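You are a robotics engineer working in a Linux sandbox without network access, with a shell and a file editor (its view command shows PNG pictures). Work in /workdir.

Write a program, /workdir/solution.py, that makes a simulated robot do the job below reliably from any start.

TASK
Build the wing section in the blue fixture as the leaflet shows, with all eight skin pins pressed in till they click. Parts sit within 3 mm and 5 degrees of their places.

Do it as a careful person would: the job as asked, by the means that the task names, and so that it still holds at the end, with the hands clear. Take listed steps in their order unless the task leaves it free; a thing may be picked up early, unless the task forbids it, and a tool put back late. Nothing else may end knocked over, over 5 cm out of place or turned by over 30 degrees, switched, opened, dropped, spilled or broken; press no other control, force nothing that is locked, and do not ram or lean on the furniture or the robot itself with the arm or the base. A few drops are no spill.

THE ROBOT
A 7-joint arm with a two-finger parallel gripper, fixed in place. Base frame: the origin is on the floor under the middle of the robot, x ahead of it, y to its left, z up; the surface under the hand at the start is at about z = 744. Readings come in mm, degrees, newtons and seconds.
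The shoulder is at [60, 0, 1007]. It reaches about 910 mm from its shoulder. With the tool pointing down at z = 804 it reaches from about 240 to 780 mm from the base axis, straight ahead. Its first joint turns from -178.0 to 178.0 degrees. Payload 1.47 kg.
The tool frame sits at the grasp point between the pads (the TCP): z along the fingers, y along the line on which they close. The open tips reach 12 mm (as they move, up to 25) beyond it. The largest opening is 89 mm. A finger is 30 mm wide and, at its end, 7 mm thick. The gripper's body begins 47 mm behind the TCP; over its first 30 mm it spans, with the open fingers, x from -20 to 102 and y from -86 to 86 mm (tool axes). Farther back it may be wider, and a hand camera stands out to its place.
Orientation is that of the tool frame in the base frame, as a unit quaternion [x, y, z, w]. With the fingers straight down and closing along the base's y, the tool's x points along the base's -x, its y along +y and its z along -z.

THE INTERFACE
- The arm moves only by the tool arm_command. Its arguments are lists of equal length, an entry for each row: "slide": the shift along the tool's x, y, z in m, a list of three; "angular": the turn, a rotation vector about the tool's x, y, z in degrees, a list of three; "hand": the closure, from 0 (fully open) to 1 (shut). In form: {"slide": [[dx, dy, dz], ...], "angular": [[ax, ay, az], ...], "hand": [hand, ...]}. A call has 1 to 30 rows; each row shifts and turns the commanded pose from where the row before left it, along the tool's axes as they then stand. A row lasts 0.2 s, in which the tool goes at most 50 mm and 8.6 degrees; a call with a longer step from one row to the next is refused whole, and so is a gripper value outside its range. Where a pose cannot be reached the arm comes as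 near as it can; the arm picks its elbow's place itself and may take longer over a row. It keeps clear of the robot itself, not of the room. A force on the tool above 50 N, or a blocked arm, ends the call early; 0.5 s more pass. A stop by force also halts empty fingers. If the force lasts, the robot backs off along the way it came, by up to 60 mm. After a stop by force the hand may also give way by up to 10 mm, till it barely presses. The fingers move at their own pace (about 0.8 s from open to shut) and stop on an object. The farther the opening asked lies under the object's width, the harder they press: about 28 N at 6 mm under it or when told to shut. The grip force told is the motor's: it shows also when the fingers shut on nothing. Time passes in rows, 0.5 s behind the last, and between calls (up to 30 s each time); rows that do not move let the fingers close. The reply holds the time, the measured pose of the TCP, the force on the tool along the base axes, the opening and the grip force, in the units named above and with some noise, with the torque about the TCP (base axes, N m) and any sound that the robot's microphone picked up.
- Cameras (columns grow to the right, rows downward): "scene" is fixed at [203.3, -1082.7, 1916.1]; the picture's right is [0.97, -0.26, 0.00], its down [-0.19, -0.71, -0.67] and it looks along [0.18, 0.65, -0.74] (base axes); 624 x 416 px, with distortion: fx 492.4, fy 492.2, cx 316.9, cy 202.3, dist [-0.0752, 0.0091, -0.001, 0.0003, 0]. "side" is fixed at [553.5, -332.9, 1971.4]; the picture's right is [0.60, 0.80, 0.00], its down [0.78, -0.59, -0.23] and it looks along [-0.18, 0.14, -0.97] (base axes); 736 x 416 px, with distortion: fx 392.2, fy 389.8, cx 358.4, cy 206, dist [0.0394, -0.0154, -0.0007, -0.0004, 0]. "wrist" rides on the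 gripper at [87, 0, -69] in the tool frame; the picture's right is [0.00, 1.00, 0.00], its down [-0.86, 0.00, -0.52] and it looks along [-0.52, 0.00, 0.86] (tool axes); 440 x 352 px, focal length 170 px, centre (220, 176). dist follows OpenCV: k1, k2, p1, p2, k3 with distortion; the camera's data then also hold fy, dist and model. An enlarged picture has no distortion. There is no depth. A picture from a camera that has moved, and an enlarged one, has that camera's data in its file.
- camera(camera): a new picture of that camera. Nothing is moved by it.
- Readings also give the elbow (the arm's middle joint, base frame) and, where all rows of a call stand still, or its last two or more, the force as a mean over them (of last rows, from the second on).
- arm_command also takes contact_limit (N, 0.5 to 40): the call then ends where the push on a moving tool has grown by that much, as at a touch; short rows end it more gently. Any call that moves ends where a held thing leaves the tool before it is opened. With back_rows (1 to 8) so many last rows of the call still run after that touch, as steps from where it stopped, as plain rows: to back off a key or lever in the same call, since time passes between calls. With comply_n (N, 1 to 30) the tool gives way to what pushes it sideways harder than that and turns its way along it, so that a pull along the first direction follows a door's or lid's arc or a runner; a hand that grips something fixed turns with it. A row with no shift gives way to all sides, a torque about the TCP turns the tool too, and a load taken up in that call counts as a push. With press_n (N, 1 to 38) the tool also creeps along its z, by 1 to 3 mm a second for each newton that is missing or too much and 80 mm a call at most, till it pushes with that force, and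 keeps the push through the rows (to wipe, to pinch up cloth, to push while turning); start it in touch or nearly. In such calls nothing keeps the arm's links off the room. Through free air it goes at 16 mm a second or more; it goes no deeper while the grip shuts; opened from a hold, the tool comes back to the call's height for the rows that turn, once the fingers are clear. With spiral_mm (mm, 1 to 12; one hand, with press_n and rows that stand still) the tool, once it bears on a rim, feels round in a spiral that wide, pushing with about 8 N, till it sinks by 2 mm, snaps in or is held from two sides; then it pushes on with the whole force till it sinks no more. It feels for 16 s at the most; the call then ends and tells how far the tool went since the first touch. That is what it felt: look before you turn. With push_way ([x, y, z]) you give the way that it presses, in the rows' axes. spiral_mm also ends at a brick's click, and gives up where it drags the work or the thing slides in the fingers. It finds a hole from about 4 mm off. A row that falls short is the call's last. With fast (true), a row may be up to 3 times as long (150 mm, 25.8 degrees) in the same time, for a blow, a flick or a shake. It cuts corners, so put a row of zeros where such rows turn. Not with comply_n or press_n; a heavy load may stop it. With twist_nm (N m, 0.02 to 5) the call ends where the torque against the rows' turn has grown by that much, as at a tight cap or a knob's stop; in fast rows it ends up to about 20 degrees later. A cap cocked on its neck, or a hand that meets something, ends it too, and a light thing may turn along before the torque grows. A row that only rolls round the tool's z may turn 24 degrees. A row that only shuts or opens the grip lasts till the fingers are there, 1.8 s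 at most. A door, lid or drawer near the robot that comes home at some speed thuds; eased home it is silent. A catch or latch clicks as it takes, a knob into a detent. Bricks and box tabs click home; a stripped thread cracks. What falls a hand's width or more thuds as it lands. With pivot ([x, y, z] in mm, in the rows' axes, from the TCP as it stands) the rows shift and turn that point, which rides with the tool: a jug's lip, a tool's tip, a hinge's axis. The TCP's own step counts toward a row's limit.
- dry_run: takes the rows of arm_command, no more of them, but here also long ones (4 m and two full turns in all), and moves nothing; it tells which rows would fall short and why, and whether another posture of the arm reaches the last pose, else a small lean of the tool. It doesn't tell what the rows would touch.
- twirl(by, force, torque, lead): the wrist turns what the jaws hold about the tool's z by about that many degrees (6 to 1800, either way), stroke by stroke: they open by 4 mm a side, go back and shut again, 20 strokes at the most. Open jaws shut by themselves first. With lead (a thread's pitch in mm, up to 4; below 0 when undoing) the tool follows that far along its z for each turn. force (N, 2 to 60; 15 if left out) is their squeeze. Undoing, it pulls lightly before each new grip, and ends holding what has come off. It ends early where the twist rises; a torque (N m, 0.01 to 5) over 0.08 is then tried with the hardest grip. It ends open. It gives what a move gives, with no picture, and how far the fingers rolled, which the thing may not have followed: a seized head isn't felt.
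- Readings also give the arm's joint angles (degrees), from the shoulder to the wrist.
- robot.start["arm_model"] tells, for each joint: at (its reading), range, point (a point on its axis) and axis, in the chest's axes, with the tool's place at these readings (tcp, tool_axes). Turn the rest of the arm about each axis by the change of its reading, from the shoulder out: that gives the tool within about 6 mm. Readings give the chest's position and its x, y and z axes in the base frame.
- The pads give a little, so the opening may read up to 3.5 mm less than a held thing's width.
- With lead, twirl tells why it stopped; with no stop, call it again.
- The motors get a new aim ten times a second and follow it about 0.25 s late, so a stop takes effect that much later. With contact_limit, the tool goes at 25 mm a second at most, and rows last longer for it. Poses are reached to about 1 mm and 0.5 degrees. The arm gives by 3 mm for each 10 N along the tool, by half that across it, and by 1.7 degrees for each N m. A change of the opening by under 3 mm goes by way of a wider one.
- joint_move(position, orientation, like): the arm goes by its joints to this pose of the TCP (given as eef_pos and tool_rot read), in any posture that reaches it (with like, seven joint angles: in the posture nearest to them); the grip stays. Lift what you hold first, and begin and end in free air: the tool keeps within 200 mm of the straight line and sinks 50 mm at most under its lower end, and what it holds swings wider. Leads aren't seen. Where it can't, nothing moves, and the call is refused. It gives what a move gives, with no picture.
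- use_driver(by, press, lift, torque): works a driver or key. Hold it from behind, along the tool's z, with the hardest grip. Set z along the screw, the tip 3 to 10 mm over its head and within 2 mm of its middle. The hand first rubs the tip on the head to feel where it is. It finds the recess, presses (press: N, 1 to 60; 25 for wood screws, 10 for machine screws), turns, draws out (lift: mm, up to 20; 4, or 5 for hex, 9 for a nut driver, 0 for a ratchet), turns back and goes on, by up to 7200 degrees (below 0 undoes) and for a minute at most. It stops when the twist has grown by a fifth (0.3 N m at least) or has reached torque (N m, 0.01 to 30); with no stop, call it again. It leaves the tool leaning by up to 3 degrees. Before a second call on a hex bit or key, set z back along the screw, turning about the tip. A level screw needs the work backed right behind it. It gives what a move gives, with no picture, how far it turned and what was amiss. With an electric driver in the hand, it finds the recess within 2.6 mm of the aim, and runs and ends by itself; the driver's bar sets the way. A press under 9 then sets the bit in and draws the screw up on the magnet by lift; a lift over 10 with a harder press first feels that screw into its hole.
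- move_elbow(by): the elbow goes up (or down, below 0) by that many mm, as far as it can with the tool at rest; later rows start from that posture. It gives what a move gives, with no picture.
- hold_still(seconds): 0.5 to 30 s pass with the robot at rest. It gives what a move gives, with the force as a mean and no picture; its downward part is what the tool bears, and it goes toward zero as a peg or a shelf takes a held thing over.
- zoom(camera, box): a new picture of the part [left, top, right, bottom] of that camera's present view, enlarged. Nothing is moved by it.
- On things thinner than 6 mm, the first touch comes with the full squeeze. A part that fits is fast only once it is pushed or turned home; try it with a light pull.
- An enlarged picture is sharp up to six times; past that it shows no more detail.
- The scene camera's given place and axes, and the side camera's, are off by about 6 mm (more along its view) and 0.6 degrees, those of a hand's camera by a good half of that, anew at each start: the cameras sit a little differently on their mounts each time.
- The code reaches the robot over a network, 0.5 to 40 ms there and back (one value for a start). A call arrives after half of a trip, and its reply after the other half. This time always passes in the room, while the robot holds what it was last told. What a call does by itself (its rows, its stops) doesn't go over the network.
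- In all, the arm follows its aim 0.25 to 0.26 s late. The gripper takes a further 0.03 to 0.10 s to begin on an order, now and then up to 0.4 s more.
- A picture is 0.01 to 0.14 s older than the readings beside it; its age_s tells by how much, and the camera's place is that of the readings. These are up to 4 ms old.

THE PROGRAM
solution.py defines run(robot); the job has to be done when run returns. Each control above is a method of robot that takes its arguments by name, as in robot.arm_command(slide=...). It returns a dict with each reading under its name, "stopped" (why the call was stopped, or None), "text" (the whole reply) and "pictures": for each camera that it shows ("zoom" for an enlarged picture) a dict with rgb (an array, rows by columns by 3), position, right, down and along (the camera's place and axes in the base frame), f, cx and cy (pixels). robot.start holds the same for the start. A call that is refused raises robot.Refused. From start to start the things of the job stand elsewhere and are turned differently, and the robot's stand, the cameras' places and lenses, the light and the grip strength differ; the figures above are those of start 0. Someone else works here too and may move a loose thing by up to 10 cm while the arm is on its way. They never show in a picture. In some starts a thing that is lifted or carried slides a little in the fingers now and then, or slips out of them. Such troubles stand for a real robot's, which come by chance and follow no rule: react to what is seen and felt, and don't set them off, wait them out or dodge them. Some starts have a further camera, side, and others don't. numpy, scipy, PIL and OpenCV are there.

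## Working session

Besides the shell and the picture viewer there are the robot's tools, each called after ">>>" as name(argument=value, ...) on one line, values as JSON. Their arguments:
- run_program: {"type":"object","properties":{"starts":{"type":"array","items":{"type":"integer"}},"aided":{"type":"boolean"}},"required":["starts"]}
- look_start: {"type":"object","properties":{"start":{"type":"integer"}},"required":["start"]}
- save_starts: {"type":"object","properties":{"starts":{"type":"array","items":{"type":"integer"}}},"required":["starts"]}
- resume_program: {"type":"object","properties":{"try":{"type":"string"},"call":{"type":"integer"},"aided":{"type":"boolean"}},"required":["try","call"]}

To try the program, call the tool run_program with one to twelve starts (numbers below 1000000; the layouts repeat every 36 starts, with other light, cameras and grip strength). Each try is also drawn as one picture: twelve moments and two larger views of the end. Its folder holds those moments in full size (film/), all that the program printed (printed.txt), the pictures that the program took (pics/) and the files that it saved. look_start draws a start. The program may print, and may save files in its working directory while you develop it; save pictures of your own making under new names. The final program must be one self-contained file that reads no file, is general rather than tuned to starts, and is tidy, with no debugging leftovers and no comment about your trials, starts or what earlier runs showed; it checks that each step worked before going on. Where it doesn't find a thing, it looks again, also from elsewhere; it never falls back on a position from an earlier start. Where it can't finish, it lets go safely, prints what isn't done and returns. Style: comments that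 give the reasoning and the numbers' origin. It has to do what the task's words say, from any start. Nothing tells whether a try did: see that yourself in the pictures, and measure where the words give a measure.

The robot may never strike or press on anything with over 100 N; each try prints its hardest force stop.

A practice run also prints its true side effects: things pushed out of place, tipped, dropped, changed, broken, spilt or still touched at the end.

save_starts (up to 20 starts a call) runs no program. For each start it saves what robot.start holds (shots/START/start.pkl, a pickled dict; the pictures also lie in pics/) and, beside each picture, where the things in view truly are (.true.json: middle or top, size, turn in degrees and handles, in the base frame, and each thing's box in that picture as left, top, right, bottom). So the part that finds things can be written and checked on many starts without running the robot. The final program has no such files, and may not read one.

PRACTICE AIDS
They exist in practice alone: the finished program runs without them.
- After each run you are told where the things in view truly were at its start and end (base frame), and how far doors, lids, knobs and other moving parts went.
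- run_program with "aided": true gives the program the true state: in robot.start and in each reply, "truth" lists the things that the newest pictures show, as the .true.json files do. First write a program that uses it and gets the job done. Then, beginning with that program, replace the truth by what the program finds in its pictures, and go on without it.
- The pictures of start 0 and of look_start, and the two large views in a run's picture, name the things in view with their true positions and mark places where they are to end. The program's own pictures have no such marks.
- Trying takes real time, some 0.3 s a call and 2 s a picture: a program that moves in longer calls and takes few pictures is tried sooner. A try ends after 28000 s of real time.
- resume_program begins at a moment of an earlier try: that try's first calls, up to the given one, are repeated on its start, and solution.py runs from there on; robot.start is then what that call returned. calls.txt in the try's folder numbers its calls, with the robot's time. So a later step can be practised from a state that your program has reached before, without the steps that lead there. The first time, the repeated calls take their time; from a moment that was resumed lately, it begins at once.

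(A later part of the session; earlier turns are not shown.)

```bash
cd /workdir; cat src/00_head.py src/10_geometry.py src/20_models.py
```

```text
"""Builds the leaflet's wing section in the blue fixture: five ribs, two spars, two stringers, the skin, eight pins.

Everything is located by fitting edge models of the kit to pictures of the hand camera. The camera is calibrated
on the fixture first, so that its errors cancel between the place where a part is taken and its seat. Each part
is measured where it lies and again in the fingers, is lowered by touch, and is inspected before the next one.
A part that was moved or has slipped is searched for and taken as it lies.
"""
from copy import copy
from functools import lru_cache
from itertools import islice, product

import cv2
import numpy as np
from numpy.linalg import inv, norm
from scipy import ndimage
from scipy.spatial.transform import Rotation
# ---------------------------------------------------------------- poses and shapes
# Lengths are in mm and angles in degrees. A pose is a 4 x 4 matrix.


def pose(p=(0, 0, 0), R=None):
    T = np.eye(4)
    T[:3, 3] = p
    if R is not None:
        T[:3, :3] = R
    return T


def shift(x=0.0, y=0.0, z=0.0):
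    return pose((x, y, z))


def turn(axis, angle):
    T, c, s = np.eye(4), np.cos(np.radians(angle)), np.sin(np.radians(angle))
    i, j = {"x": (1, 2), "y": (2, 0), "z": (0, 1)}[axis]
    T[i, i], T[i, j], T[j, i], T[j, j] = c, -s, s, c
    return T


def nudge(d):
    """The pose for a shift d[:3] and a rotation vector d[3:]; also for many at once."""
    T = np.zeros(d.shape[:-1] + (4, 4))
    T[..., :3, :3] = Rotation.from_rotvec(d[..., 3:].reshape(-1, 3), degrees=True).as_matrix().reshape(d.shape[:-1] + (3, 3))
    T[..., :3, 3], T[..., 3, 3] = d[..., :3], 1
    return T


def offset(A, B):
    """Shift and rotation vector that lead from pose A to pose B, in A's axes."""
    D = inv(A) @ B
    return np.r_[D[:3, 3], Rotation.from_matrix(D[:3, :3]).as_rotvec(degrees=True)]


def apply(T, points):
    return np.asarray(points, float) @ T[:3, :3].T + T[:3, 3]


def heading(v):
    return np.degrees(np.arctan2(v[..., 1], v[..., 0]))


def slant(v):
    """The angle between a unit vector and the vertical."""
    return np.degrees(np.arccos(np.clip(v[..., 2], -1, 1)))


def level(T):
    """The level frame at a pose's origin, with the same heading."""
    return pose(T[:3, 3]) @ turn("z", heading(T[:, 0]))


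def unit(v):
    return v / np.maximum(norm(v, axis=-1, keepdims=True), 1e-9)


def frame_along(p, z):
    """Some frame at p with this z axis."""
    x = unit(np.cross(np.eye(3)[np.argmin(abs(z))], z))
    return pose(p, np.c_[x, np.cross(z, x), z])


def circle(u, v, r, n=20):
    a = np.arange(n) * 2 * np.pi / n
    return np.c_[u + r * np.cos(a), v + r * np.sin(a)]


def prism(outline, axis, lo, hi, taper=1.0):
    """Faces (corners, normal) and edges (two ends, two normals) of an outline drawn out along an axis."""
    flat = np.array(outline, float)
    ends = [np.insert(flat, axis, lo, axis=1), np.insert(taper * flat, axis, hi, axis=1)]
    e = np.eye(3)[axis]
    sides = unit(np.cross(np.roll(ends[0], -1, 0) - ends[0], ends[1] - ends[0]))
    sides *= np.sign(np.sum(sides * (ends[0] - ends[0].mean(0)) * norm(np.roll(flat, -1, 0) - flat, axis=1)[:, None]))
    faces, edges = [(ends[0], -e), (ends[1], e)], []
    for i, n in enumerate(sides):
        j = (i + 1) % len(flat)
        faces.append((np.array([ends[0][i], ends[0][j], ends[1][j], ends[1][i]]), n))
        edges += [(ends[0][i], ends[0][j], n, -e), (ends[1][i], ends[1][j], n, e),
                  (ends[0][i], ends[1][i], n, sides[i - 1])]
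    return faces, edges


def box(x0, x1, y0, y1, z0, z1):
    return prism([(x0, y0), (x1, y0), (x1, y1), (x0, y1)], 2, z0, z1)


def cone(z0, z1, r0, r1, n=14):
    return prism(circle(0, 0, r0, n), 2, z0, z1, r1 / r0)


def mark(outline, axis, level, side=1):
    """A line drawn on a face, such as a hole's rim: edges without faces."""
    ring = np.insert(np.array(outline, float), axis, level, axis=1)
    n = side * np.eye(3)[axis]
    return [], [(a, b, n, n) for a, b in zip(ring, np.roll(ring, -1, 0))]


def placed(pieces, T):
    """The same (colour, prism) pairs, moved to the pose T."""
    R = T[:3, :3]
    return [(colour, ([(apply(T, corners), R @ n) for corners, n in faces],
                      [(apply(T, a), apply(T, b), R @ n1, R @ n2) for a, b, n1, n2 in edges]))
            for colour, (faces, edges) in pieces]


PAINTS = (None, "blue", "green", "gold", "orange", "red", "white", "grey", "polished", "black")
SKYWARD = 0.6  # a polished face looks grey only if its normal points up this much; otherwise it mirrors the bench


class Shape:
    """A body as the camera sees it: its faces, and points along its edges."""

    def __init__(self, pieces, step=4.0):
        """pieces: (colour, prism) pairs; a piece without a colour only hides what lies behind it."""
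        faces = [(corners, n, PAINTS.index(colour)) for colour, (faces, _) in pieces for corners, n in faces]
        self.corners = np.vstack([corners for corners, _, _ in faces])
        self.starts = np.cumsum([0] + [len(corners) for corners, _, _ in faces])
        self.normals, self.paints = np.array([n for _, n, _ in faces]), np.array([colour for _, _, colour in faces])
        rows, colours = [], []
        for colour, (_, edges) in pieces:
            for a, b, n1, n2 in edges if colour else []:
                count = max(1, round(norm(b - a) / step))
                for s in (np.arange(count) + 0.5) / count:
                    rows.append((a + s * (b - a), unit(b - a), n1, n2))
                    colours.append(colour)
        self.points, self.tangents, self.n1, self.n2 = np.array(rows).reshape(-1, 4, 3).transpose(1, 0, 2)
        self.colours = np.array(colours)
        bend = np.sum(self.n1 * self.n2, 1)
        self.distinct = (bend < 0.87) | (bend > 0.9999)  # a bend of over 30 degrees, or a drawn line

    def outline(self, k, C, up):
        """Of the edge points k, at the pose or poses C in a camera's frame whose vertical is `up`: their places,
        whether they bound the body's colour, whether both their faces show, and the way out of the colour."""
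        R = np.swapaxes(C[..., :3, :3], -1, -2)
        Q, N1, N2 = self.points[k] @ R + C[..., None, :3, 3], self.n1[k] @ R, self.n2[k] @ R
        front1, front2 = np.sum(Q * N1, -1) < 0, np.sum(Q * N2, -1) < 0
        matt = self.colours[k] != "polished"
        plain1, plain2 = front1 & (matt | (N1 @ up > SKYWARD)), front2 & (matt | (N2 @ up > SKYWARD))
        out = np.where((front1 & front2)[..., None], np.where(plain1[..., None], N2, N1), N1 + N2)
        return Q, plain1 != plain2, front1, front2, out

    def placed(self, T):
        moved = copy(self)
        moved.corners, moved.points = apply(T, self.corners), apply(T, self.points)
        moved.normals, moved.tangents, moved.n1, moved.n2 = (v @ T[:3, :3].T for v in (self.normals, self.tangents, self.n1, self.n2))
        return moved
# ---------------------------------------------------------------- the kit
# All sizes were measured in close-up pictures. The fixture's frame lies on top of its plate, midway
# between the dowels: x runs from the ribs' noses (the brass bar's side) to their tails, y along the span.

STATIONS = (-96, -48, 0, 48, 96)  # the combs' slots
HOLES = (-72, -24, 24, 72)  # the pin holes along a spar
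PLATE = [("blue", box(-109.6, 131.6, -149.5, 149.5, -12, 0))]
PLATE += [("blue", prism([(s * 123.2, 0), (s * 148, 0), (s * 148, 50), (s * 125.9, 50), (s * 123.2, 47.3)], 0, -31.9, 31.9))
          for s in (-1, 1)]
TEETH = [("grey", prism([(a, 0), (b, 0), (b, 8), (b - 1.3, 11.8), (a + 1.3, 11.8), (a, 8)], 0, x - 7.9, x + 7.9))
         for x in (-60, 60) for a, b in zip((-115,) + tuple(y + 3.7 for y in STATIONS), tuple(y - 3.7 for y in STATIONS) + (115,))]
FIXTURE = Shape(PLATE + TEETH + [(None, box(-39, -29, -116, 116, 0, 7))], step=5)


def notch(x, half, floor):
    """A notch in a rib's top edge, with its lead-in chamfers, from tail to nose."""
    return [(x + half + 1.45, 50), (x + half, 48), (x + half, floor), (x - half, floor), (x - half, 48), (x - half - 1.45, 50)]


RIB_OUTLINE = ([(-102.8, 16), (-99.8, 6.7), (-94.6, 1.9), (-88, 0), (-39.6, 0), (-39.6, 8.7), (-28.4, 8.7), (-28.4, 0),
                (127.8, 0), (127.8, 5), (117, 17), (103, 29.5), (85.6, 42.2)]
               + notch(60, 7.5, 32) + notch(20, 6.4, 38) + notch(-20, 6.4, 38) + notch(-60, 7.5, 32)
               + [(-81.7, 45.8), (-94, 36.9), (-100.8, 25.8)])
RIB_HOLES = ((-84, 20.7, 8.4), (0, 21, 10.3), (39, 21, 10.3), (90, 17, 8.4))
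RIB_BODY = [("green", prism(RIB_OUTLINE, 1, -2.95, 2.95))]
RIB_BODY += [("green", mark(circle(*hole, n=12), 1, 2.95 * s, s)) for hole in RIB_HOLES for s in (-1, 1)]

SPAR_OUTLINE = [(-122, 36), (-122, 0)] + [(x + dx, z) for x in STATIONS for dx, z in ((-3.5, 0), (-3.5, 18), (3.5, 18), (3.5, 0))]
SPAR_OUTLINE += [(122, 0), (122, 36)]
SPAR_BODY = [("polished", prism(SPAR_OUTLINE, 1, -7.05, 7.05))] + [("polished", mark(circle(x, 0, 2.5, 8), 2, 36)) for x in HOLES]

STRINGER_BODY = [("gold", box(-122, 122, -6, 6, -6, 6))]

SKIN_OUTLINE = [(s * x, s * y) for s in (-1, 1) for x, y in ((122, -69), (122, -18), (148, -12), (148, 12), (122, 18), (122, 69))]
SKIN_BODY = [("white", prism(SKIN_OUTLINE, 2, 0, 3)), ("red", prism(circle(0, 0, 10.9), 2, 3, 27))]
SKIN_BODY += [("white", mark(circle(x, y, 2.6, 8), 2, 3)) for x in HOLES for y in (-60, 60)]
SKIN_BODY += [("white", mark(circle(x, 0, 3.5, 10), 2, 3)) for x in (-136, 136)]

# A pin's origin is its shoulder, which ends up on the skin.
PIN_BODY = [("grey", cone(-13.9, -10.8, 0.7, 2)), ("grey", cone(-10.8, 0, 2, 2)), ("orange", cone(0, 26.1, 5.95, 5.95, 20)),
            ("orange", cone(26.1, 28.1, 5.95, 4.35)), ("grey", cone(28.1, 34.1, 3, 3)), ("grey", cone(34.1, 36.7, 4.45, 4.45))]

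# The rib rack and the pin bar have their origins on the bench; SLOTS and SOCKETS are what stands in them.
SLOTS = [shift(0, y, 8) for y in (-68, -34, 0, 34, 68)]
RACK_BODY = [("white", box(-79.6, 99.8, -83.9, 83.9, 0, 8))]
RACK_BODY += [("white", box(x - 7.9, x + 7.9, max(y - 13.5, -84), min(y + 13.5, 84), 8, 21.5))
              for x in (-60, 80) for y in (-85, -51, -17, 17, 51, 85)]
SOCKETS = [shift(36 * (i - 3.5), 0, 20.3) for i in range(8)]
BAR_BODY = [("white", box(-146, 146, -14, 14, 0, 20.3))]
RACK, BAR = Shape(RACK_BODY), Shape(BAR_BODY)
BENCH = Shape([(None, box(-1500, 1500, -1500, 1500, -10, 0))])
DOWELS = Shape([(None, prism(circle(0, y, 3, 8), 2, 50, 64)) for y in (-136, 136)])
# The leaflet's board, 420 x 300, leans back by 30 degrees from its front edge (the origin).
STAND = Shape([("white", prism([(0, 0), (0, 5), (148, 266), (175, 266), (175, 0)], 1, -210, 210))], step=10)


def tip_depth(gap):
    """How far the finger tips reach beyond the TCP: they swing on 55 mm links, from 25 to 12 when wide open."""
    return np.sqrt(55 ** 2 - (gap / 2 - 8.85) ** 2) - 30


@lru_cache(maxsize=None)
def hand_shape(gap):
    """The gripper in the tool's frame: finger plates, the narrower links behind them, the body and the wrist."""
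    g, tip, wide = gap / 2, tip_depth(gap), 53 + 0.37 * gap
    pieces = [box(-30, 30, -wide, wide, -90, -47), box(-38, 38, -wide, wide, -160, -90), box(-50, 50, -50, 50, -300, -160)]
    link = [(g, tip - 7), (g + 13.5, tip - 7), (g + 14, tip - 35), (g + 18, tip - 48), (wide, -47), (g, -47)]
    for s in (-1, 1):
        pieces += [box(-15.5, 15.5, s * g, s * (g + 7.5), tip - 40, tip), prism([(s * y, z) for y, z in link], 0, -10, 10)]
    return Shape([("black", piece) for piece in pieces], step=3)


CAMERA_HOUSING = Shape([("black", box(70, 102, -25, 25, -100, -58))], step=6)


def hand_points(T, gap):
    """Points all over the hand at the pose T, to test its room with."""
    return apply(T, np.vstack([hand_shape(round(gap)).points, CAMERA_HOUSING.points]))


def fingers_down(width=0):
    """The tool's pose with the tips at the origin, when the fingers are that far apart."""
    return turn("x", 180) @ shift(z=-tip_depth(width))


class Grip:
    """A way to hold a part: the tool's pose T in the part's frame, and the width between the pads."""

    def __init__(self, T, width, cost, sink=0, drag=False):
        self.T, self.width, self.cost = T, width, cost
        self.start, self.span = T, width  # the pose that the open hand comes to, and what lies between its fingers
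        self.sink = sink  # it goes this much deeper if nothing stops it
        self.drag = drag  # too weak or too far off balance to lift the part


def top_grips(x, floor, yaw, width, cost, tilts=(0, 10, -10, 20, -20, 30, -30), drag=False):
    """Grips from above: the pads are at x along the part and reach down to the height `floor`.

    The camera is on the part's +x side before the turn by yaw. Tilted grips reach farther.
    """
    return [Grip(shift(x, 0, floor + 15.5 * abs(np.sin(np.radians(tilt)))) @ turn("z", yaw) @ turn("y", tilt) @ fingers_down(width),
                 width, cost, drag=drag) for tilt in tilts]


def rolled_grips(x, top, width, cost, most, tilts):
    """Grips that come down at an angle to a part's sides and turn it about its bottom edge as they shut.

    They stand up a part that leans, or that lies flat with room under its top edge; the pads slide readily,
    as their friction cone is only about 20 degrees wide. The open tips must pass the top edge by `overlap`.
    """
    grips = []
    for roll, overlap in ((12, 22), (12, 14), (22, 14), (30, 12), (30, 7), (40, 12), (40, 7)):
        if roll > most:
            break
        span = width * np.cos(np.radians(roll)) + 2 * top * np.sin(np.radians(roll))
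        floor = top * np.cos(np.radians(roll)) - overlap - (25 - tip_depth(span + 7))
        for yaw, side in ((0, 1), (0, -1), (180, 1), (180, -1)):
            for grip in top_grips(x, floor, yaw, width, cost + roll / 6 + 12 / overlap + (yaw > 0) * np.sign(x) / 2, tilts):
                grip.start, grip.span = turn("x", side * roll) @ grip.T, span
                grips.append(grip)
    return grips


def corner_grip(T, tilt, width, cost):
    """A grip for a part that has fallen over with T's x axis down; the pads' corners reach down to T's origin.

    The fingers lean by `tilt` from the part's own vertical, so they can both take it and stand it up.
    """
    return Grip(T @ turn("y", -tilt) @ shift(-15.5) @ turn("z", 180) @ fingers_down(width), width, cost, sink=2)


def side_grips(x, half, width, cost, tilts=(0, 25, -25), drag=False):
    """Grips across the height of a part that lies on its side, the tips 1 mm short of the bench."""
    return [Grip(shift(0, 0, width / 2) @ turn("x", 90 * s) @ grip.T, width, cost, drag=drag)
            for s in (1, -1) for yaw in (0, 180) for grip in top_grips(x, 1 - half, yaw, width, cost, tilts)]


class Kind:
    """What the program knows about one sort of part."""

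    def __init__(self, name, body, colour, grips, handles, seats, turns, lead, top, early=0.0, rolls=(0,), axis=0, step=3.0):
        self.name, self.shape, self.colour = name, Shape(body, step), colour
        self.grips = grips  # to put it in with
        self.handles = handles  # only to move it about on the bench
        self.seats = seats  # in the fixture's frame
        self.turns = [turn("z", a) for a in turns]  # turns about the vertical that leave it the same
        self.rolls, self.axis = rolls, axis  # the same about its long axis (0: x, 2: z)
        self.lead = lead  # from first meeting its guides to its seat
        self.top = top  # where it can be pressed on
        self.early = early  # it stands by itself this far above its seat and can be pushed home from there
        self.middle = self.shape.points[self.shape.colours == colour].mean(0)
        self.ridge = np.array([(x, 0, top) for x in (range(-100, 101, 2) if axis == 0 else [0])])


def rib_kind():
    """Held 25 mm behind its middle, a rib shows its tail to the camera. Lying flat, it can be held by the middle tooth."""
    grips = [grip for x, floor, cost in ((25, 24, 0), (5, 24, 1), (45, 24, 1), (-15, 24, 1.5), (-40, 24, 2), (25, 39, 3),
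                                         (-15, 39, 4), (70, 14, 4), (-78, 14, 5), (100, 8, 7))
             for yaw in (0, 180) for grip in top_grips(x, floor, yaw, 6, cost + yaw / 180)]
    grips += [grip for x, top, cost in ((25, 50, 0), (0, 50, 0.5), (-25, 50, 1), (-85, 42, 4), (100, 36, 6))
              for grip in rolled_grips(x, top, 6, cost + 1, 22, (0, 15, -15))]
    grips += [corner_grip(shift(0, s * depth, 39.5 + (5 + depth) * np.tan(np.radians(tilt))) @ turn("z", 90 * s), tilt, 27.2, cost)
              for s in (1, -1) for depth, tilt, cost in ((2, 30, 2), (2, 40, 2.5), (0, 50, 4.5))]
    handles = [grip for x in (10, 0, 25, -15, 40, -30, 54, -44, 68, -58) for grip in side_grips(x, 3, 50, ((x - 10) / 25) ** 2)]
    return Kind("rib", RIB_BODY, "green", grips, handles, [shift(0, y, 0) for y in STATIONS], (0,), lead=12, top=50)


def spar_kind():
    """At 24 mm from the middle the fingers go down between two ribs and the camera sees the spar's end.

    From about 70 mm off the middle its weight begins to turn it between the pads.
    """
    grips = [grip for x in range(-78, 79, 6) for floor in (10, 19) for s in (1, -1)
             for grip in top_grips(x, floor, 90 - 90 * s, 14, (x / 40) ** 2 + (s * x < 20) + (floor - 10) / 10)]
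    grips += [grip for x in (-72, -48, -24, 0, 24, 48, 72) for grip in rolled_grips(x, 36, 14, (x / 40) ** 2, 40, (0, 15, -15, 30, -30))]
    handles = [grip for x in (0, 24, -24, 48, -48) for grip in side_grips(x, 7, 36, (x / 24) ** 2)]
    handles += [grip for x in (-124, -110, -90, -70, 70, 90, 110, 124) for grip in side_grips(x, 7, 36, 6 + abs(x) / 50, drag=True)]
    handles += [grip for x in (-112, -96, -48, 0, 48, 96, 112) for floor in (10, 29) for yaw in (0, 180)
                for grip in top_grips(x, floor, yaw, 14, abs(x) / 50 + floor / 15, (0, 25, -25), drag=True)]
    return Kind("spar", SPAR_BODY, "polished", grips, handles, [shift(x, 0, 14) @ turn("z", 90) for x in (60, -60)], (0, 180),
                lead=36, top=36, early=20)


def stringer_kind():
    grips = [grip for x in (-78, -66, -48, -24, 0, 24, 48, 66, 78) for s in (1, -1)
             for grip in top_grips(x, -3.5, 90 - 90 * s, 12, (x / 50) ** 2 + 2 * (s * x < 20))]
    handles = [grip for x in (-124, -112, -96, -48, 0, 48, 96, 112, 124) for floor in (-3.5, 3) for yaw in (0, 180)
               for grip in top_grips(x, floor, yaw, 12, abs(x) / 50 + 3 * (floor > 0), (0, 25, -25), drag=True)]
    return Kind("stringer", STRINGER_BODY, "gold", grips, handles, [shift(x, 0, 44) @ turn("z", 90) for x in (20, -20)], (0, 180),
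                lead=12, top=6, rolls=(0, 90, 180, 270))


def skin_kind():
    grips = [grip for yaw in range(0, 360, 30) for grip in top_grips(0, 7, yaw, 22, 0.5 * (yaw % 180 > 0))]
    return Kind("skin", SKIN_BODY, "white", grips, [], [shift(0, 0, 50) @ turn("z", 90)], (0, 180), lead=14, top=3, step=4)


def pin_kind():
    grips = [grip for yaw in range(0, 360, 45) for grip in top_grips(0, 5, yaw, 12, 0)]
    grips += [corner_grip(shift(5, 0, z), tilt, 12, 2) for tilt, z in ((30, 17), (40, 20))]
    # One that has rolled against something is taken near one end, or between both ends by the edge of the pads.
    ways = [(x, 0, 0, 0, 12, abs(x - 13) / 8) for x in (13, 24, 2, 33, -7)] + [(-19, 0, 0, 0, 4, 5), (47, 0, 0, 0, 9, 5)]
    ways += [(11.5, y, 90 + skew, 0, 51, 4 + abs(y) / 4 + abs(skew) / 5) for y in (0, 7, -7, 10, -10, 13, -13) for skew in (0, 12, -12)]
    ways += [(12, 0, yaw, tilt, width, cost) for yaw, width, cost in ((0, 12, 0), (90, 51, 4)) for tilt in (25, -25, 45, -45)]
    handles = [Grip(turn("y", -90) @ shift(x, y, -5) @ turn("z", yaw + half) @ turn("y", tilt) @ shift(-15.5 * np.sign(tilt))
                    @ fingers_down(width), width, cost) for x, y, yaw, tilt, width, cost in ways for half in (0, 180)]
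    return Kind("pin", PIN_BODY, "orange", grips, handles, [shift(x, y, 53) for y in HOLES[::-1] for x in (60, -60)], range(0, 360, 45),
                lead=14, top=37, early=4, rolls=range(0, 360, 2), axis=2, step=1.5)


STEPS = RIB, SPAR, STRINGER, SKIN, PIN = rib_kind(), spar_kind(), stringer_kind(), skin_kind(), pin_kind()  # the leaflet's order
```

```bash
cd /workdir; cat src/30_vision.py src/40_arm.py
```

```text
# ---------------------------------------------------------------- pictures

WOOD = np.array([0.20, -0.26])  # the bench top's ln(R/G) and ln(B/G) under neutral light


def ramp(x, lo, hi):
    return np.clip((x - lo) / (hi - lo), 0, 1)


def sample(image, uv):
    """The image at picture coordinates (pixel middles lie at whole numbers plus a half)."""
    at = (uv - 0.5).astype(np.float32)
    return cv2.remap(image, at[..., 0], at[..., 1], cv2.INTER_LINEAR, borderMode=cv2.BORDER_REPLICATE)


class Camera:
    """A camera at the pose T (x right, y down, z along the view)."""

    def __init__(self, T, f, centre, w, h, dist=None):
        self.T, self.f, self.centre, self.w, self.h, self.dist = T, f, np.array(centre), w, h, dist
        self.xs, self.ys = (np.arange(w) + 0.5 - centre[0]) / f, (np.arange(h)[:, None] + 0.5 - centre[1]) / f

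    def pixels(self, Q):
        """Picture coordinates of points in the camera's frame."""
        xy = Q[..., :2] / np.maximum(Q[..., 2:], 1e-3)
        if self.dist is not None:
            r2 = np.minimum(np.sum(xy ** 2, -1, keepdims=True), 1.5)
            xy = xy * (1 + self.dist[0] * r2 + self.dist[1] * r2 ** 2)
        return self.centre + self.f * xy

    def project(self, points):
        return self.pixels(apply(inv(self.T), points))

    def inside(self, uv, rim=0):
        return np.all((uv > rim) & (uv < np.array([self.w, self.h]) - rim), axis=-1)

    def on_level(self, uv, z):
        """Where the sight lines through these pixels meet the height z."""
        xy = (np.asarray(uv, float) - self.centre) / self.f
        rays = np.concatenate([xy, np.ones_like(xy[..., :1])], -1) @ self.T[:3, :3].T
        return self.T[:3, 3] + rays * (z - self.T[2, 3]) / rays[..., 2:]

    def render(self, bodies):
        """For each pixel, 1 / depth of the nearest face of these (shape, pose), and that face's paint (or -1)."""
        near = np.zeros((self.h, self.w), np.float32)
        paint = np.full((self.h, self.w), -1, np.int8)
        size = (self.w, self.h)
        for shape, T in bodies:
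            C, first = inv(self.T) @ T, shape.starts[:-1]
            corners, normals = apply(C, shape.corners), shape.normals @ C[:3, :3].T
            pixels, offsets = self.pixels(corners) - 0.5, np.sum(corners[first] * normals, 1)
            lo = np.clip(np.floor(np.minimum.reduceat(pixels, first)), 0, size).astype(int)
            hi = np.clip(np.ceil(np.maximum.reduceat(pixels, first)) + 1, 0, size).astype(int)
            paints = shape.paints * ((shape.paints != PAINTS.index("polished")) | (shape.normals @ T[2, :3] > SKYWARD))
            nearest, farthest = np.minimum.reduceat(corners[:, 2], first), np.maximum.reduceat(corners[:, 2], first)
            for i in np.flatnonzero((offsets < -1e-3) & (farthest > 10) & np.all(hi > lo, 1)):
                (u0, v0), (u1, v1), uv = lo[i], hi[i], pixels[first[i]:shape.starts[i + 1]]
                if nearest[i] < 10:  # cut off what lies behind the lens
                    Q, cut = corners[first[i]:shape.starts[i + 1]], []
                    for p, q in zip(Q, np.roll(Q, -1, 0)):
                        cut += [p] if p[2] >= 10 else []
                        cut += [p + (q - p) * (10 - p[2]) / (q[2] - p[2])] if (p[2] >= 10) != (q[2] >= 10) else []
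                    uv = self.pixels(np.array(cut)) - 0.5
                cover = np.zeros((v1 - v0, u1 - u0), np.uint8)
                cv2.fillPoly(cover, [((uv - lo[i]) * 16).astype(np.int32)], 1, shift=4)
                n = normals[i] / offsets[i]
                value = np.minimum(n[0] * self.xs[u0:u1] + (n[1] * self.ys[v0:v1] + n[2]), 1 / max(nearest[i], 10)) * cover
                wins = value > near[v0:v1, u0:u1]
                near[v0:v1, u0:u1][wins] = value[wins]
                paint[v0:v1, u0:u1][wins] = paints[i]
        return near, paint


class View(Camera):
    """One picture with its camera."""

    def __init__(self, picture, cast=None):
        self.rgb = picture["rgb"].astype(np.float32)
        self.smooth = cv2.GaussianBlur(self.rgb, (0, 0), 0.6)
        axes = np.array([picture["right"], picture["down"], picture["along"]], float).T
        super().__init__(pose(picture["position"], Rotation.from_matrix(axes).as_matrix()), picture["f"],
                         (picture["cx"], picture["cy"]), self.rgb.shape[1], self.rgb.shape[0], picture.get("dist"))
        # Ratios of the channels do not change with shade or exposure; the 4 calms the grain in the dark.
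        logs = np.log(self.smooth + 4)
        self.chroma = logs[..., [0, 2]] - logs[..., [1]]
        self.cast = self.wood_cast() if cast is None else cast
        self.hand = []  # (shape, pose) of the fingers and what they hold: they hide the scene
        self.maps = {}
        self.last_hidden = None, None

    def wood_cast(self):
        """The camera's colour cast, from the bench top that fills much of every picture."""
        wood = (norm(self.chroma - WOOD, axis=2) < 0.15) & (self.smooth[..., 1] > 90)
        return np.median(self.chroma[wood], 0) - WOOD if wood.sum() > 2000 else np.zeros(2)

    def colour(self, name):
        """For each pixel, from 0 to 1, how much it looks like that material."""
        if name not in self.maps:
            a, b = np.moveaxis(self.chroma - self.cast, 2, 0)
            light = self.smooth.max(2)
            rules = {
                "blue": lambda: ramp(b - a, 0.15, 0.35) * ramp(b, 0.08, 0.2),
                "green": lambda: ramp(-a, -0.02, 0.06) * ramp(-b, 0.1, 0.25),
                "gold": lambda: ramp(-b - 0.8 * a, 0.2, 0.36) * ramp(a, -0.04, 0.04),
                "orange": lambda: ramp(a + 0.4 * b, 0.15, 0.26) * ramp(-b, 0.1, 0.22),
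                "red": lambda: ramp(a, 0.35, 0.6) * ramp(b, -0.28, -0.16),
                "white": lambda: ramp(np.hypot(a, b), 0.22, 0.12) * ramp(light, 40, 70),
                "grey": lambda: ramp(b - a, -0.36, -0.24) * ramp(b - a, 0.35, 0.2) * ramp(a, -0.14, -0.08),
                "wood": lambda: ramp(np.hypot(a - WOOD[0], b - WOOD[1]), 0.2, 0.1),
            }
            rules["polished"] = rules["grey"]
            self.maps[name] = (rules[name]() * ramp(light, 20, 35)).astype(np.float32)
        return self.maps[name]

    def hidden(self, others):
        """1 / depth of these bodies and the hand, grown by a pixel."""
        bodies = list(others) + self.hand
        key = self.T.tobytes(), [T.tobytes() for _, T in bodies]
        if key != self.last_hidden[0]:
            self.last_hidden = key, cv2.dilate(self.render(bodies)[0], np.ones((3, 3)))
        return self.last_hidden[1]

    def cover(self, shape, T, others):
        """Of the pixels where the shape should show: how many have its colour, and how many there are."""
        near, paint = self.render([(shape, T)])
        shows = cv2.erode((near > self.hidden(others)).astype(np.uint8), np.ones((2, 2))) > 0
        counts = np.zeros(2)
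        for number in set(shape.paints) - {0}:
            own = shows & (paint == number)
            counts += (self.colour(PAINTS[number])[own] > 0.3).sum(), own.sum()
        return counts

    def evidence(self, colour, others):
        """Like colour(), but a neutral 0.5 where one of these bodies would look the same."""
        pale = ("white", "grey", "polished")
        alike = [0] + [PAINTS.index(name) for name in (pale if colour in pale else (colour,))]
        explained = cv2.dilate(np.isin(self.render(others)[1], alike).astype(np.uint8), np.ones((5, 5))) > 0
        return np.where(explained, np.minimum(self.colour(colour), 0.5), self.colour(colour)).astype(np.float32)

    def edges(self, shape, T, hidden, reach):
        """Match the shape's visible edges to the picture, searching `reach` pixels to each side.

        Gives the points' numbers, their normals in the picture, the places found and a weight.
        A wide search trusts only outlines where the part's colour ends; a narrow one takes the
        steepest step of any kind, which lies on the edge without the bias of a colour threshold.
        """
        C = inv(self.T) @ T
        Q, outline, front1, front2, out = shape.outline(slice(None), C, self.T[2, :3])
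        fine = reach <= 2.5
        uv = self.pixels(Q)
        wanted = (front1 != front2) | (front1 & front2 & shape.distinct) if fine else outline
        near = np.maximum(cv2.erode(self.render([(shape, T)])[0], np.ones((3, 3))), hidden)
        k = np.flatnonzero(wanted & (Q[:, 2] > 15) & self.inside(uv, 3))
        k = k[near[uv[k, 1].astype(int), uv[k, 0].astype(int)] * (Q[k, 2] - 3) < 1]
        along = self.pixels(Q[k] + shape.tangents[k] @ C[:3, :3].T) - uv[k]
        keep = norm(along, axis=1) > 0.25 * self.f / Q[k, 2]  # an edge seen end-on has no direction
        k, along = k[keep], unit(along[keep])
        if not len(k):
            return k, along, along, np.zeros(0)
        normal = along[:, ::-1] * (1, -1)
        outward = self.pixels(Q[k] + out[k]) - uv[k]
        normal *= np.where(np.sum(normal * outward, 1) < 0, -1, 1)[:, None]
        s = np.arange(-reach - 2, reach + 2.01, 0.5)
        lines = uv[k, None] + s[:, None] * normal[:, None]
        if fine:
            profile = sample(self.smooth, lines)
            step = norm(profile[:, 5:-3] - profile[:, 3:-5], axis=2) / 25
        else:
            profile = np.zeros(lines.shape[:2], np.float32)
            for name in set(shape.colours[k]):
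                own = shape.colours[k] == name
                profile[own] = sample(self.colour(name), lines[own])
            step = np.maximum(profile[:, :-8] + profile[:, 2:-6] - profile[:, 6:-2] - profile[:, 8:], 0)
        s = s[4:-4]
        best = np.argmax((step * (1 - 0.5 * (s / reach) ** 2))[:, 1:-1], 1) + 1
        lo, top, hi = (step[np.arange(len(k)), best + i] for i in (-1, 0, 1))
        found = s[best] + 0.5 * np.clip((lo - hi) / np.minimum(2 * (lo - 2 * top + hi), -1e-6), -1, 1)
        weight = ramp(top, 0.25, 1.2) * (abs(best - len(s) // 2) < len(s) // 2 - 1)
        return k, normal, uv[k] + found[:, None] * normal, weight


def fit(shape, T, views, free, others=(), search=(10, 5, 2.5, 2.5), eye=None):
    """Move a shape's pose T till its edges lie on those in the views.

    free: how far it may plausibly be off, as a shift and a turn about its own axes (0: known).
    With eye (the same for the camera on its mount) the views' poses are corrected as well.
    Gives the pose, how well the pictures bear it out (0 to 1, by edges and colour), and the camera's correction.
    """
    prior = 1 / np.maximum(np.r_[free, np.zeros(6) if eye is None else eye], 1e-4) ** 2
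    hidden = [v.hidden(others) for v in views]
    moved, E, share = np.zeros(12), np.eye(4), 0.0
    for reach in search:
        matches = [v.edges(shape, T, h, reach) for v, h in zip(views, hidden)]
        weight = np.concatenate([m[3] for m in matches])
        if weight.sum() < 4:
            return T, 0.0, E
        for scale in (reach, reach / 2, reach / 4, reach / 6):
            rows, errors = [], []
            for v, (k, normal, found, _) in zip(views, matches):
                C = inv(v.T) @ T
                Q = apply(C, shape.points[k])
                g = v.f / Q[:, 2:] * np.c_[normal, -np.sum(normal * Q[:, :2], 1) / Q[:, 2]]
                h = g @ C[:3, :3]
                rows.append(np.c_[h, np.radians(np.cross(shape.points[k], h)), -g, -np.radians(np.cross(Q, g))])
                errors.append(np.sum(normal * (found - v.pixels(Q)), 1))
            J, e = np.vstack(rows), np.concatenate(errors)
            w = weight / (1 + (e / scale) ** 2) ** 2 / max(scale, 0.8) ** 2  # outliers lose their say
            d = np.linalg.solve(J.T @ (w[:, None] * J) + np.diag(prior), J.T @ (w * e) - prior * moved)
            moved += d
            T, E = T @ nudge(d[:6]), E @ nudge(d[6:])
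            for v in views if eye is not None else []:
                v.T = v.T @ nudge(d[6:])
        share = np.mean((abs(e) < 0.8) & (weight > 0.2))
    coloured, showing = sum(v.cover(shape, T, others) for v in views)
    return T, (share + coloured / max(showing, 30)) / 2, E


def scan(shape, colour, guesses, spread, views, others, keep=1):
    """A random search round some guesses, for where a fit would start too far off. Gives the best poses.

    It looks for outlines with the part's colour on the inside and another outside, in ever smaller steps.
    spread: how far a guess may be off, as a shift and a turn about its own axes.
    """
    k = np.flatnonzero(shape.colours == colour)
    k = np.random.default_rng(0).permutation(k)[:160]
    maps = [(v, v.evidence(colour, others), v.hidden(others)) for v in views]

    def contrast(poses, width):
        total = 0
        for view, evidence, hidden in maps:
            Q, outline, _, _, out = shape.outline(k, inv(view.T) @ poses, view.T[2, :3])
            inner, outer = view.pixels(Q - 1.5 * out), view.pixels(Q + width * out)
            shows = view.inside(inner) & (Q[..., 2] > 15) & (sample(hidden, inner) * (Q[..., 2] - 2) < 1)
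            a, b = sample(evidence, inner), sample(evidence, outer)
            total = total + np.sum(shows * outline * (a - 0.5 + 0.5 * a * (1 - 2 * b)), 1)
        return total

    rng, best = np.random.default_rng(0), np.array(guesses)
    for scale in (1, 0.7, 0.5, 0.35, 0.25, 0.17, 0.12, 0.08, 0.05, 0.03):
        d = rng.uniform(-1, 1, (len(best), max(40, 400 // len(best)), 6)) * spread * scale
        d *= rng.random(d.shape) < 0.6  # steps in only some of the freedoms succeed more often
        d[:, 0] = 0
        poses = best[:, None] @ nudge(d)
        scores = contrast(poses.reshape(-1, 4, 4), 1.5 + 3 * scale).reshape(len(best), -1)
        order = np.argsort(-scores.max(1))[:max(keep, int(0.8 * len(best)))]
        best = poses[order, scores[order].argmax(1)]
    return best[:keep]


def unexplained(views, colour, others, grid, heights):
    """The blobs of points in space that have this colour from all sides and belong to none of the other bodies."""
    v, u = np.mgrid[:grid.h, :grid.w] + 0.5
    points = np.array([grid.on_level(np.stack([u, v], -1), z) for z in heights], np.float32).reshape(-1, grid.w, 3)
    yes, no = np.zeros((2,) + points.shape[:2], np.int8)
    for view in views:
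        Q = apply(inv(view.T), points)
        uv = view.pixels(Q)
        shows = view.inside(uv) & (Q[..., 2] > 15) & (sample(view.hidden(others), uv) * Q[..., 2] < 1)
        evidence = sample(cv2.dilate(view.evidence(colour, others), np.ones((2, 2))), uv)
        yes += shows & (evidence > 0.6)
        no += shows & (evidence < 0.3)
    solid = (yes >= 2) & (yes >= 4 * no)
    shape = len(heights), grid.h, grid.w
    labels = ndimage.label(ndimage.maximum_filter(solid.reshape(shape), 3))[0].reshape(solid.shape)[solid]
    weight = np.bincount(labels, (yes[solid] - no[solid] - 1.0) ** 2)
    return [points[solid][labels == i].astype(float) for i in np.argsort(-weight)[:3] if weight[i] > 12]


def level_map(views, colour, grid, z, known=()):
    """How much each cell of a level plane looks like that colour, as a mean over the views that see it.

    A thing at that height shows at the same cells in all views, others are smeared out. Closer views count more.
    """
    v, u = np.mgrid[:grid.h, :grid.w] + 0.5
    points = grid.on_level(np.stack([u, v], -1), z)
    total, seen = np.zeros((2, grid.h, grid.w), np.float32)
    for view in views:
        Q = apply(inv(view.T), points)
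        uv = view.pixels(Q)
        near = view.hidden(known)
        in_view = view.inside(uv) & (Q[..., 2] > 0) & (sample(near, uv) * Q[..., 2] < 1)
        weight = in_view * view.f ** 2 / np.sum(Q ** 2, -1)
        total += weight * sample(view.colour(colour) * (near == 0), uv)
        seen += weight
    return total / np.maximum(seen, 1e-6)


def best_places(field, grid, z, outline, count):
    """The poses at which this outline, turned about the vertical, best covers the field and little around it."""
    cell = grid.T[2, 3] / grid.f
    r = int(norm(outline, axis=1).max() / cell) + 7
    x, y, w, h = cv2.boundingRect((field > 0.1).astype(np.uint8))
    field = field[y:y + h + 1, x:x + w + 1]
    best, best_yaw = np.full(field.shape, -1, np.float32), np.zeros(field.shape)
    for yaw in np.arange(0, 180, min(15, 180 / r)):
        inner = np.zeros((2 * r + 1, 2 * r + 1), np.uint8)
        xy = outline @ turn("z", yaw)[:2, :2].T @ grid.T[:2, :2] / cell + r
        cv2.fillPoly(inner, [np.round(xy * 16).astype(np.int32)], 1, shift=4)
        around = cv2.dilate(inner, cv2.getStructuringElement(cv2.MORPH_ELLIPSE, (9, 9))) - inner
        kernel = (inner / inner.sum() - around / around.sum()).astype(np.float32)
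        score = cv2.filter2D(field, -1, kernel, borderType=cv2.BORDER_CONSTANT)
        best_yaw[score > best] = yaw
        best = np.maximum(best, score)
    places = []
    while len(places) < count and best.max() > 0.04:
        v, u = np.unravel_index(np.argmax(best), best.shape)
        T = pose(grid.on_level([x + u + 0.5, y + v + 0.5], z)) @ turn("z", best_yaw[v, u])
        places.append(T)
        uv = grid.project(apply(T, np.c_[outline, np.zeros(len(outline))])) - (x, y)
        cv2.fillPoly(best, [uv.astype(np.int32)], -1)
        cv2.polylines(best, [uv.astype(np.int32)], True, -1, 5)
    return places


def from_above(T, x0, x1, y0, y1, cell):
    """A camera so far overhead that its pixels are a square grid on this part of the level frame T."""
    far = 1e6
    w, h = int((x1 - x0) / cell), int((y1 - y0) / cell)
    return Camera(T @ shift((x0 + x1) / 2, (y0 + y1) / 2, far) @ turn("x", 180), far / cell, (w / 2, h / 2), w, h)


def rectangle(x, y):
    return np.array([(-x, -y), (x, -y), (x, y), (-x, y)], float)


class Relief:
    """The heights of some bodies along the z axis of a frame: all that a hand can meet that comes down that way."""

    def __init__(self, bodies, frame, reach):
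        self.grid = from_above(np.eye(4), -reach, reach, -reach, reach, 1)
        self.to_frame, far = inv(frame), self.grid.T[2, 3]
        near = self.grid.render([(shape, self.to_frame @ T) for shape, T in bodies])[0].astype(float)
        self.grown = {0: (far - 1 / np.maximum(near, 0.5 / far)).astype(np.float32)}

    def room(self, points, margin):
        """How far these points could still sink with `margin` to spare sideways (below 0: they are too low)."""
        if margin not in self.grown:
            disc = cv2.getStructuringElement(cv2.MORPH_ELLIPSE, (2 * margin + 1,) * 2)
            self.grown[margin] = cv2.dilate(self.grown[0], disc)
        points = apply(self.to_frame, points)
        uv = np.clip(self.grid.centre + points[:, :2] * (1, -1), 0, self.grid.w - 1).astype(int)
        return np.min(points[:, 2] - self.grown[margin][uv[:, 1], uv[:, 0]])
# ---------------------------------------------------------------- the arm

FULL_GAP = 88.7  # what the open fingers read
PAD_GIVE = 3.5  # the opening may read this much under a held thing's width


class Setback(Exception):
    """A step went wrong in a way that a fresh look and another try may put right."""


class Arm:
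    """The robot's controls in terms of poses.

    The commanded pose (aim) is tracked apart from the measured one: the joints stop up to 0.7 mm to
    either side of it, and feeding that back would only add the errors up.
    """

    def __init__(self, robot):
        self.robot = robot
        start, model = robot.start, robot.start["arm_model"]
        chest = pose(start["chest position"], np.array(start["chest axes"], float).T)
        self.zero, self.limits = np.array(model["at"]), np.array(model["range"])
        self.pivots, self.axes = apply(chest, model["point"]), unit(np.array(model["axis"]) @ chest[:3, :3].T)
        self.home = chest @ pose(model["tcp"], Rotation.from_matrix(np.array(model["tool_axes"]).T).as_matrix())
        self.stretch = norm(self.pivots[3] - self.pivots[1]) + norm(self.pivots[5] - self.pivots[3])  # shoulder to wrist
        wrist = apply(inv(self.home), self.pivots[5])
        self.wrist_back, self.wrist_aside = -wrist[2], norm(wrist[:2])
        self.snapped = False  # set when the microphone picks up a pin's snap
        self.note(start)
        self.aim, self.closure = self.T, float(np.clip(1 - self.gap / FULL_GAP, 0, 1))

    def note(self, reply):
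        self.T = pose(reply["eef_pos"], Rotation.from_quat(reply["tool_rot"]).as_matrix())
        self.force, self.gap = np.array(reply["contact_force"]), reply["finger_gap"]
        self.joints, self.stopped, self.text = np.array(reply["joint angles"]), reply["stopped"], reply["text"]
        self.snapped |= any(line.startswith("heard") and ("snap" in line or "click" in line) for line in self.text.split("\n"))
        devnote(self, reply)  #DEV

    def forward(self, joints):
        """The tool's pose at these joint angles, with each joint's axis and a point on it."""
        turns = Rotation.from_rotvec(self.axes * (joints - self.zero)[:, None], degrees=True).as_matrix()
        T, axes, pivots = np.eye(4), [], []
        for R, axis, pivot in zip(turns, self.axes, self.pivots):
            axes.append(T[:3, :3] @ axis)
            pivots.append(apply(T, pivot))
            T = T @ pose(pivot - R @ pivot, R)
        return T @ self.home, np.array(axes), np.array(pivots)

    def outward(self, p):
        """The level direction from the first joint to this point."""
        return unit((p - self.pivots[0]) * (1, 1, 0))

    def posture(self, T):
        """Joint angles for a pose with the elbow straight up (third joint at 0), or None if out of reach."""
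        azimuth = heading(self.outward(T[:3, 3]))
        q = np.array([azimuth, 0, 0, 80, 0, 80, azimuth - heading(T[:3, 1]) - 90])
        free = [0, 1, 3, 4, 5, 6]
        for _ in range(30):
            at, axes, pivots = self.forward(q)
            error = np.r_[T[:3, 3] - at[:3, 3], 200 * Rotation.from_matrix(T[:3, :3] @ at[:3, :3].T).as_rotvec()]
            if abs(error).max() < 0.5:
                q[6] = (q[6] + 180) % 360 - 180
                return q if self.limits[6, 0] + 6 < q[6] < self.limits[6, 1] - 6 else None
            J = np.c_[np.cross(axes, at[:3, 3] - pivots), 200 * axes].T[:, free]
            step = np.degrees(np.linalg.solve(J.T @ J + 100 * np.eye(6), J.T @ error))
            q[free] += step * min(1, 20 / abs(step).max())
            q[:6] = np.clip(q[:6], self.limits[:6, 0] + 3, self.limits[:6, 1] - 3)
        return None

    def stretches_to(self, T):
        """Within the arm's length with 12 mm to spare (the model is good to 6), and not folded up against the robot."""
        wrist = apply(T, (0, 0, -self.wrist_back)) - self.pivots[1]
        distance = np.hypot(wrist @ T[:3, 2], norm(wrist @ T[:3, :2]) - self.wrist_aside)
        return wrist @ self.outward(T[:3, 3]) > 170 and distance < self.stretch - 12

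    def reaches(self, T):
        return self.stretches_to(T) and self.posture(T) is not None

    def swing(self, T, q):
        """Go by the joints; this also brings the elbow back up and makes the aim exact again."""
        try:
            self.note(self.robot.joint_move(position=T[:3, 3].tolist(), orientation=Rotation.from_matrix(T[:3, :3]).as_quat().tolist(),
                                            like=q.tolist()))
        except self.robot.Refused:
            devlog('REFUSED', T[:3, 3])  #DEV
            self.move(T, contact_limit=15)  # the straight way, by touch
            return
        self.aim = self.T if self.stopped else T

    def move(self, T, step=25.0, **options):
        """Go in a straight line, `step` mm or 5 degrees a row. Tells whether it got there."""
        start, d = self.aim, offset(self.aim, T)
        n = max(1, int(np.ceil(max(norm(d[:3]) / step, norm(d[3:]) / 5))))
        slide = [(nudge(d * i / n)[:3, :3].T @ d[:3] / n / 1000).tolist() for i in range(n)]
        for i in range(0, n, 30):
            rows = slide[i:i + 30]
            self.note(self.robot.arm_command(slide=rows, angular=[(d[3:] / n).tolist()] * len(rows),
                                             hand=[self.closure] * len(rows), **options))
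            if self.stopped:
                break
        if not self.stopped:
            self.aim = T
        elif "row's line" in self.text:  # a touch that was asked for leaves the aim on the line
            line = T[:3, 3] - start[:3, 3]
            self.aim = start @ nudge(d * np.clip((self.T[:3, 3] - start[:3, 3]) @ line / max(line @ line, 1e-9), 0, 1))
        else:
            self.aim = self.T
        return not self.stopped

    def rise(self, dz, **options):
        return self.move(shift(z=dz) @ self.aim, **options)

    def fingers(self, gap, rows=1):
        """Set the opening, in so many steps; 0 grips with full force."""
        before, self.closure = self.closure, float(np.clip(1 - gap / FULL_GAP, 0, 1))
        if before != self.closure:
            steps = np.linspace(before, self.closure, max(rows, 1) + 1)[1:].tolist()
            self.note(self.robot.arm_command(slide=[[0, 0, 0]] * len(steps), angular=[[0, 0, 0]] * len(steps), hand=steps))

    def wait(self, seconds):
        self.note(self.robot.hold_still(seconds=seconds))
```

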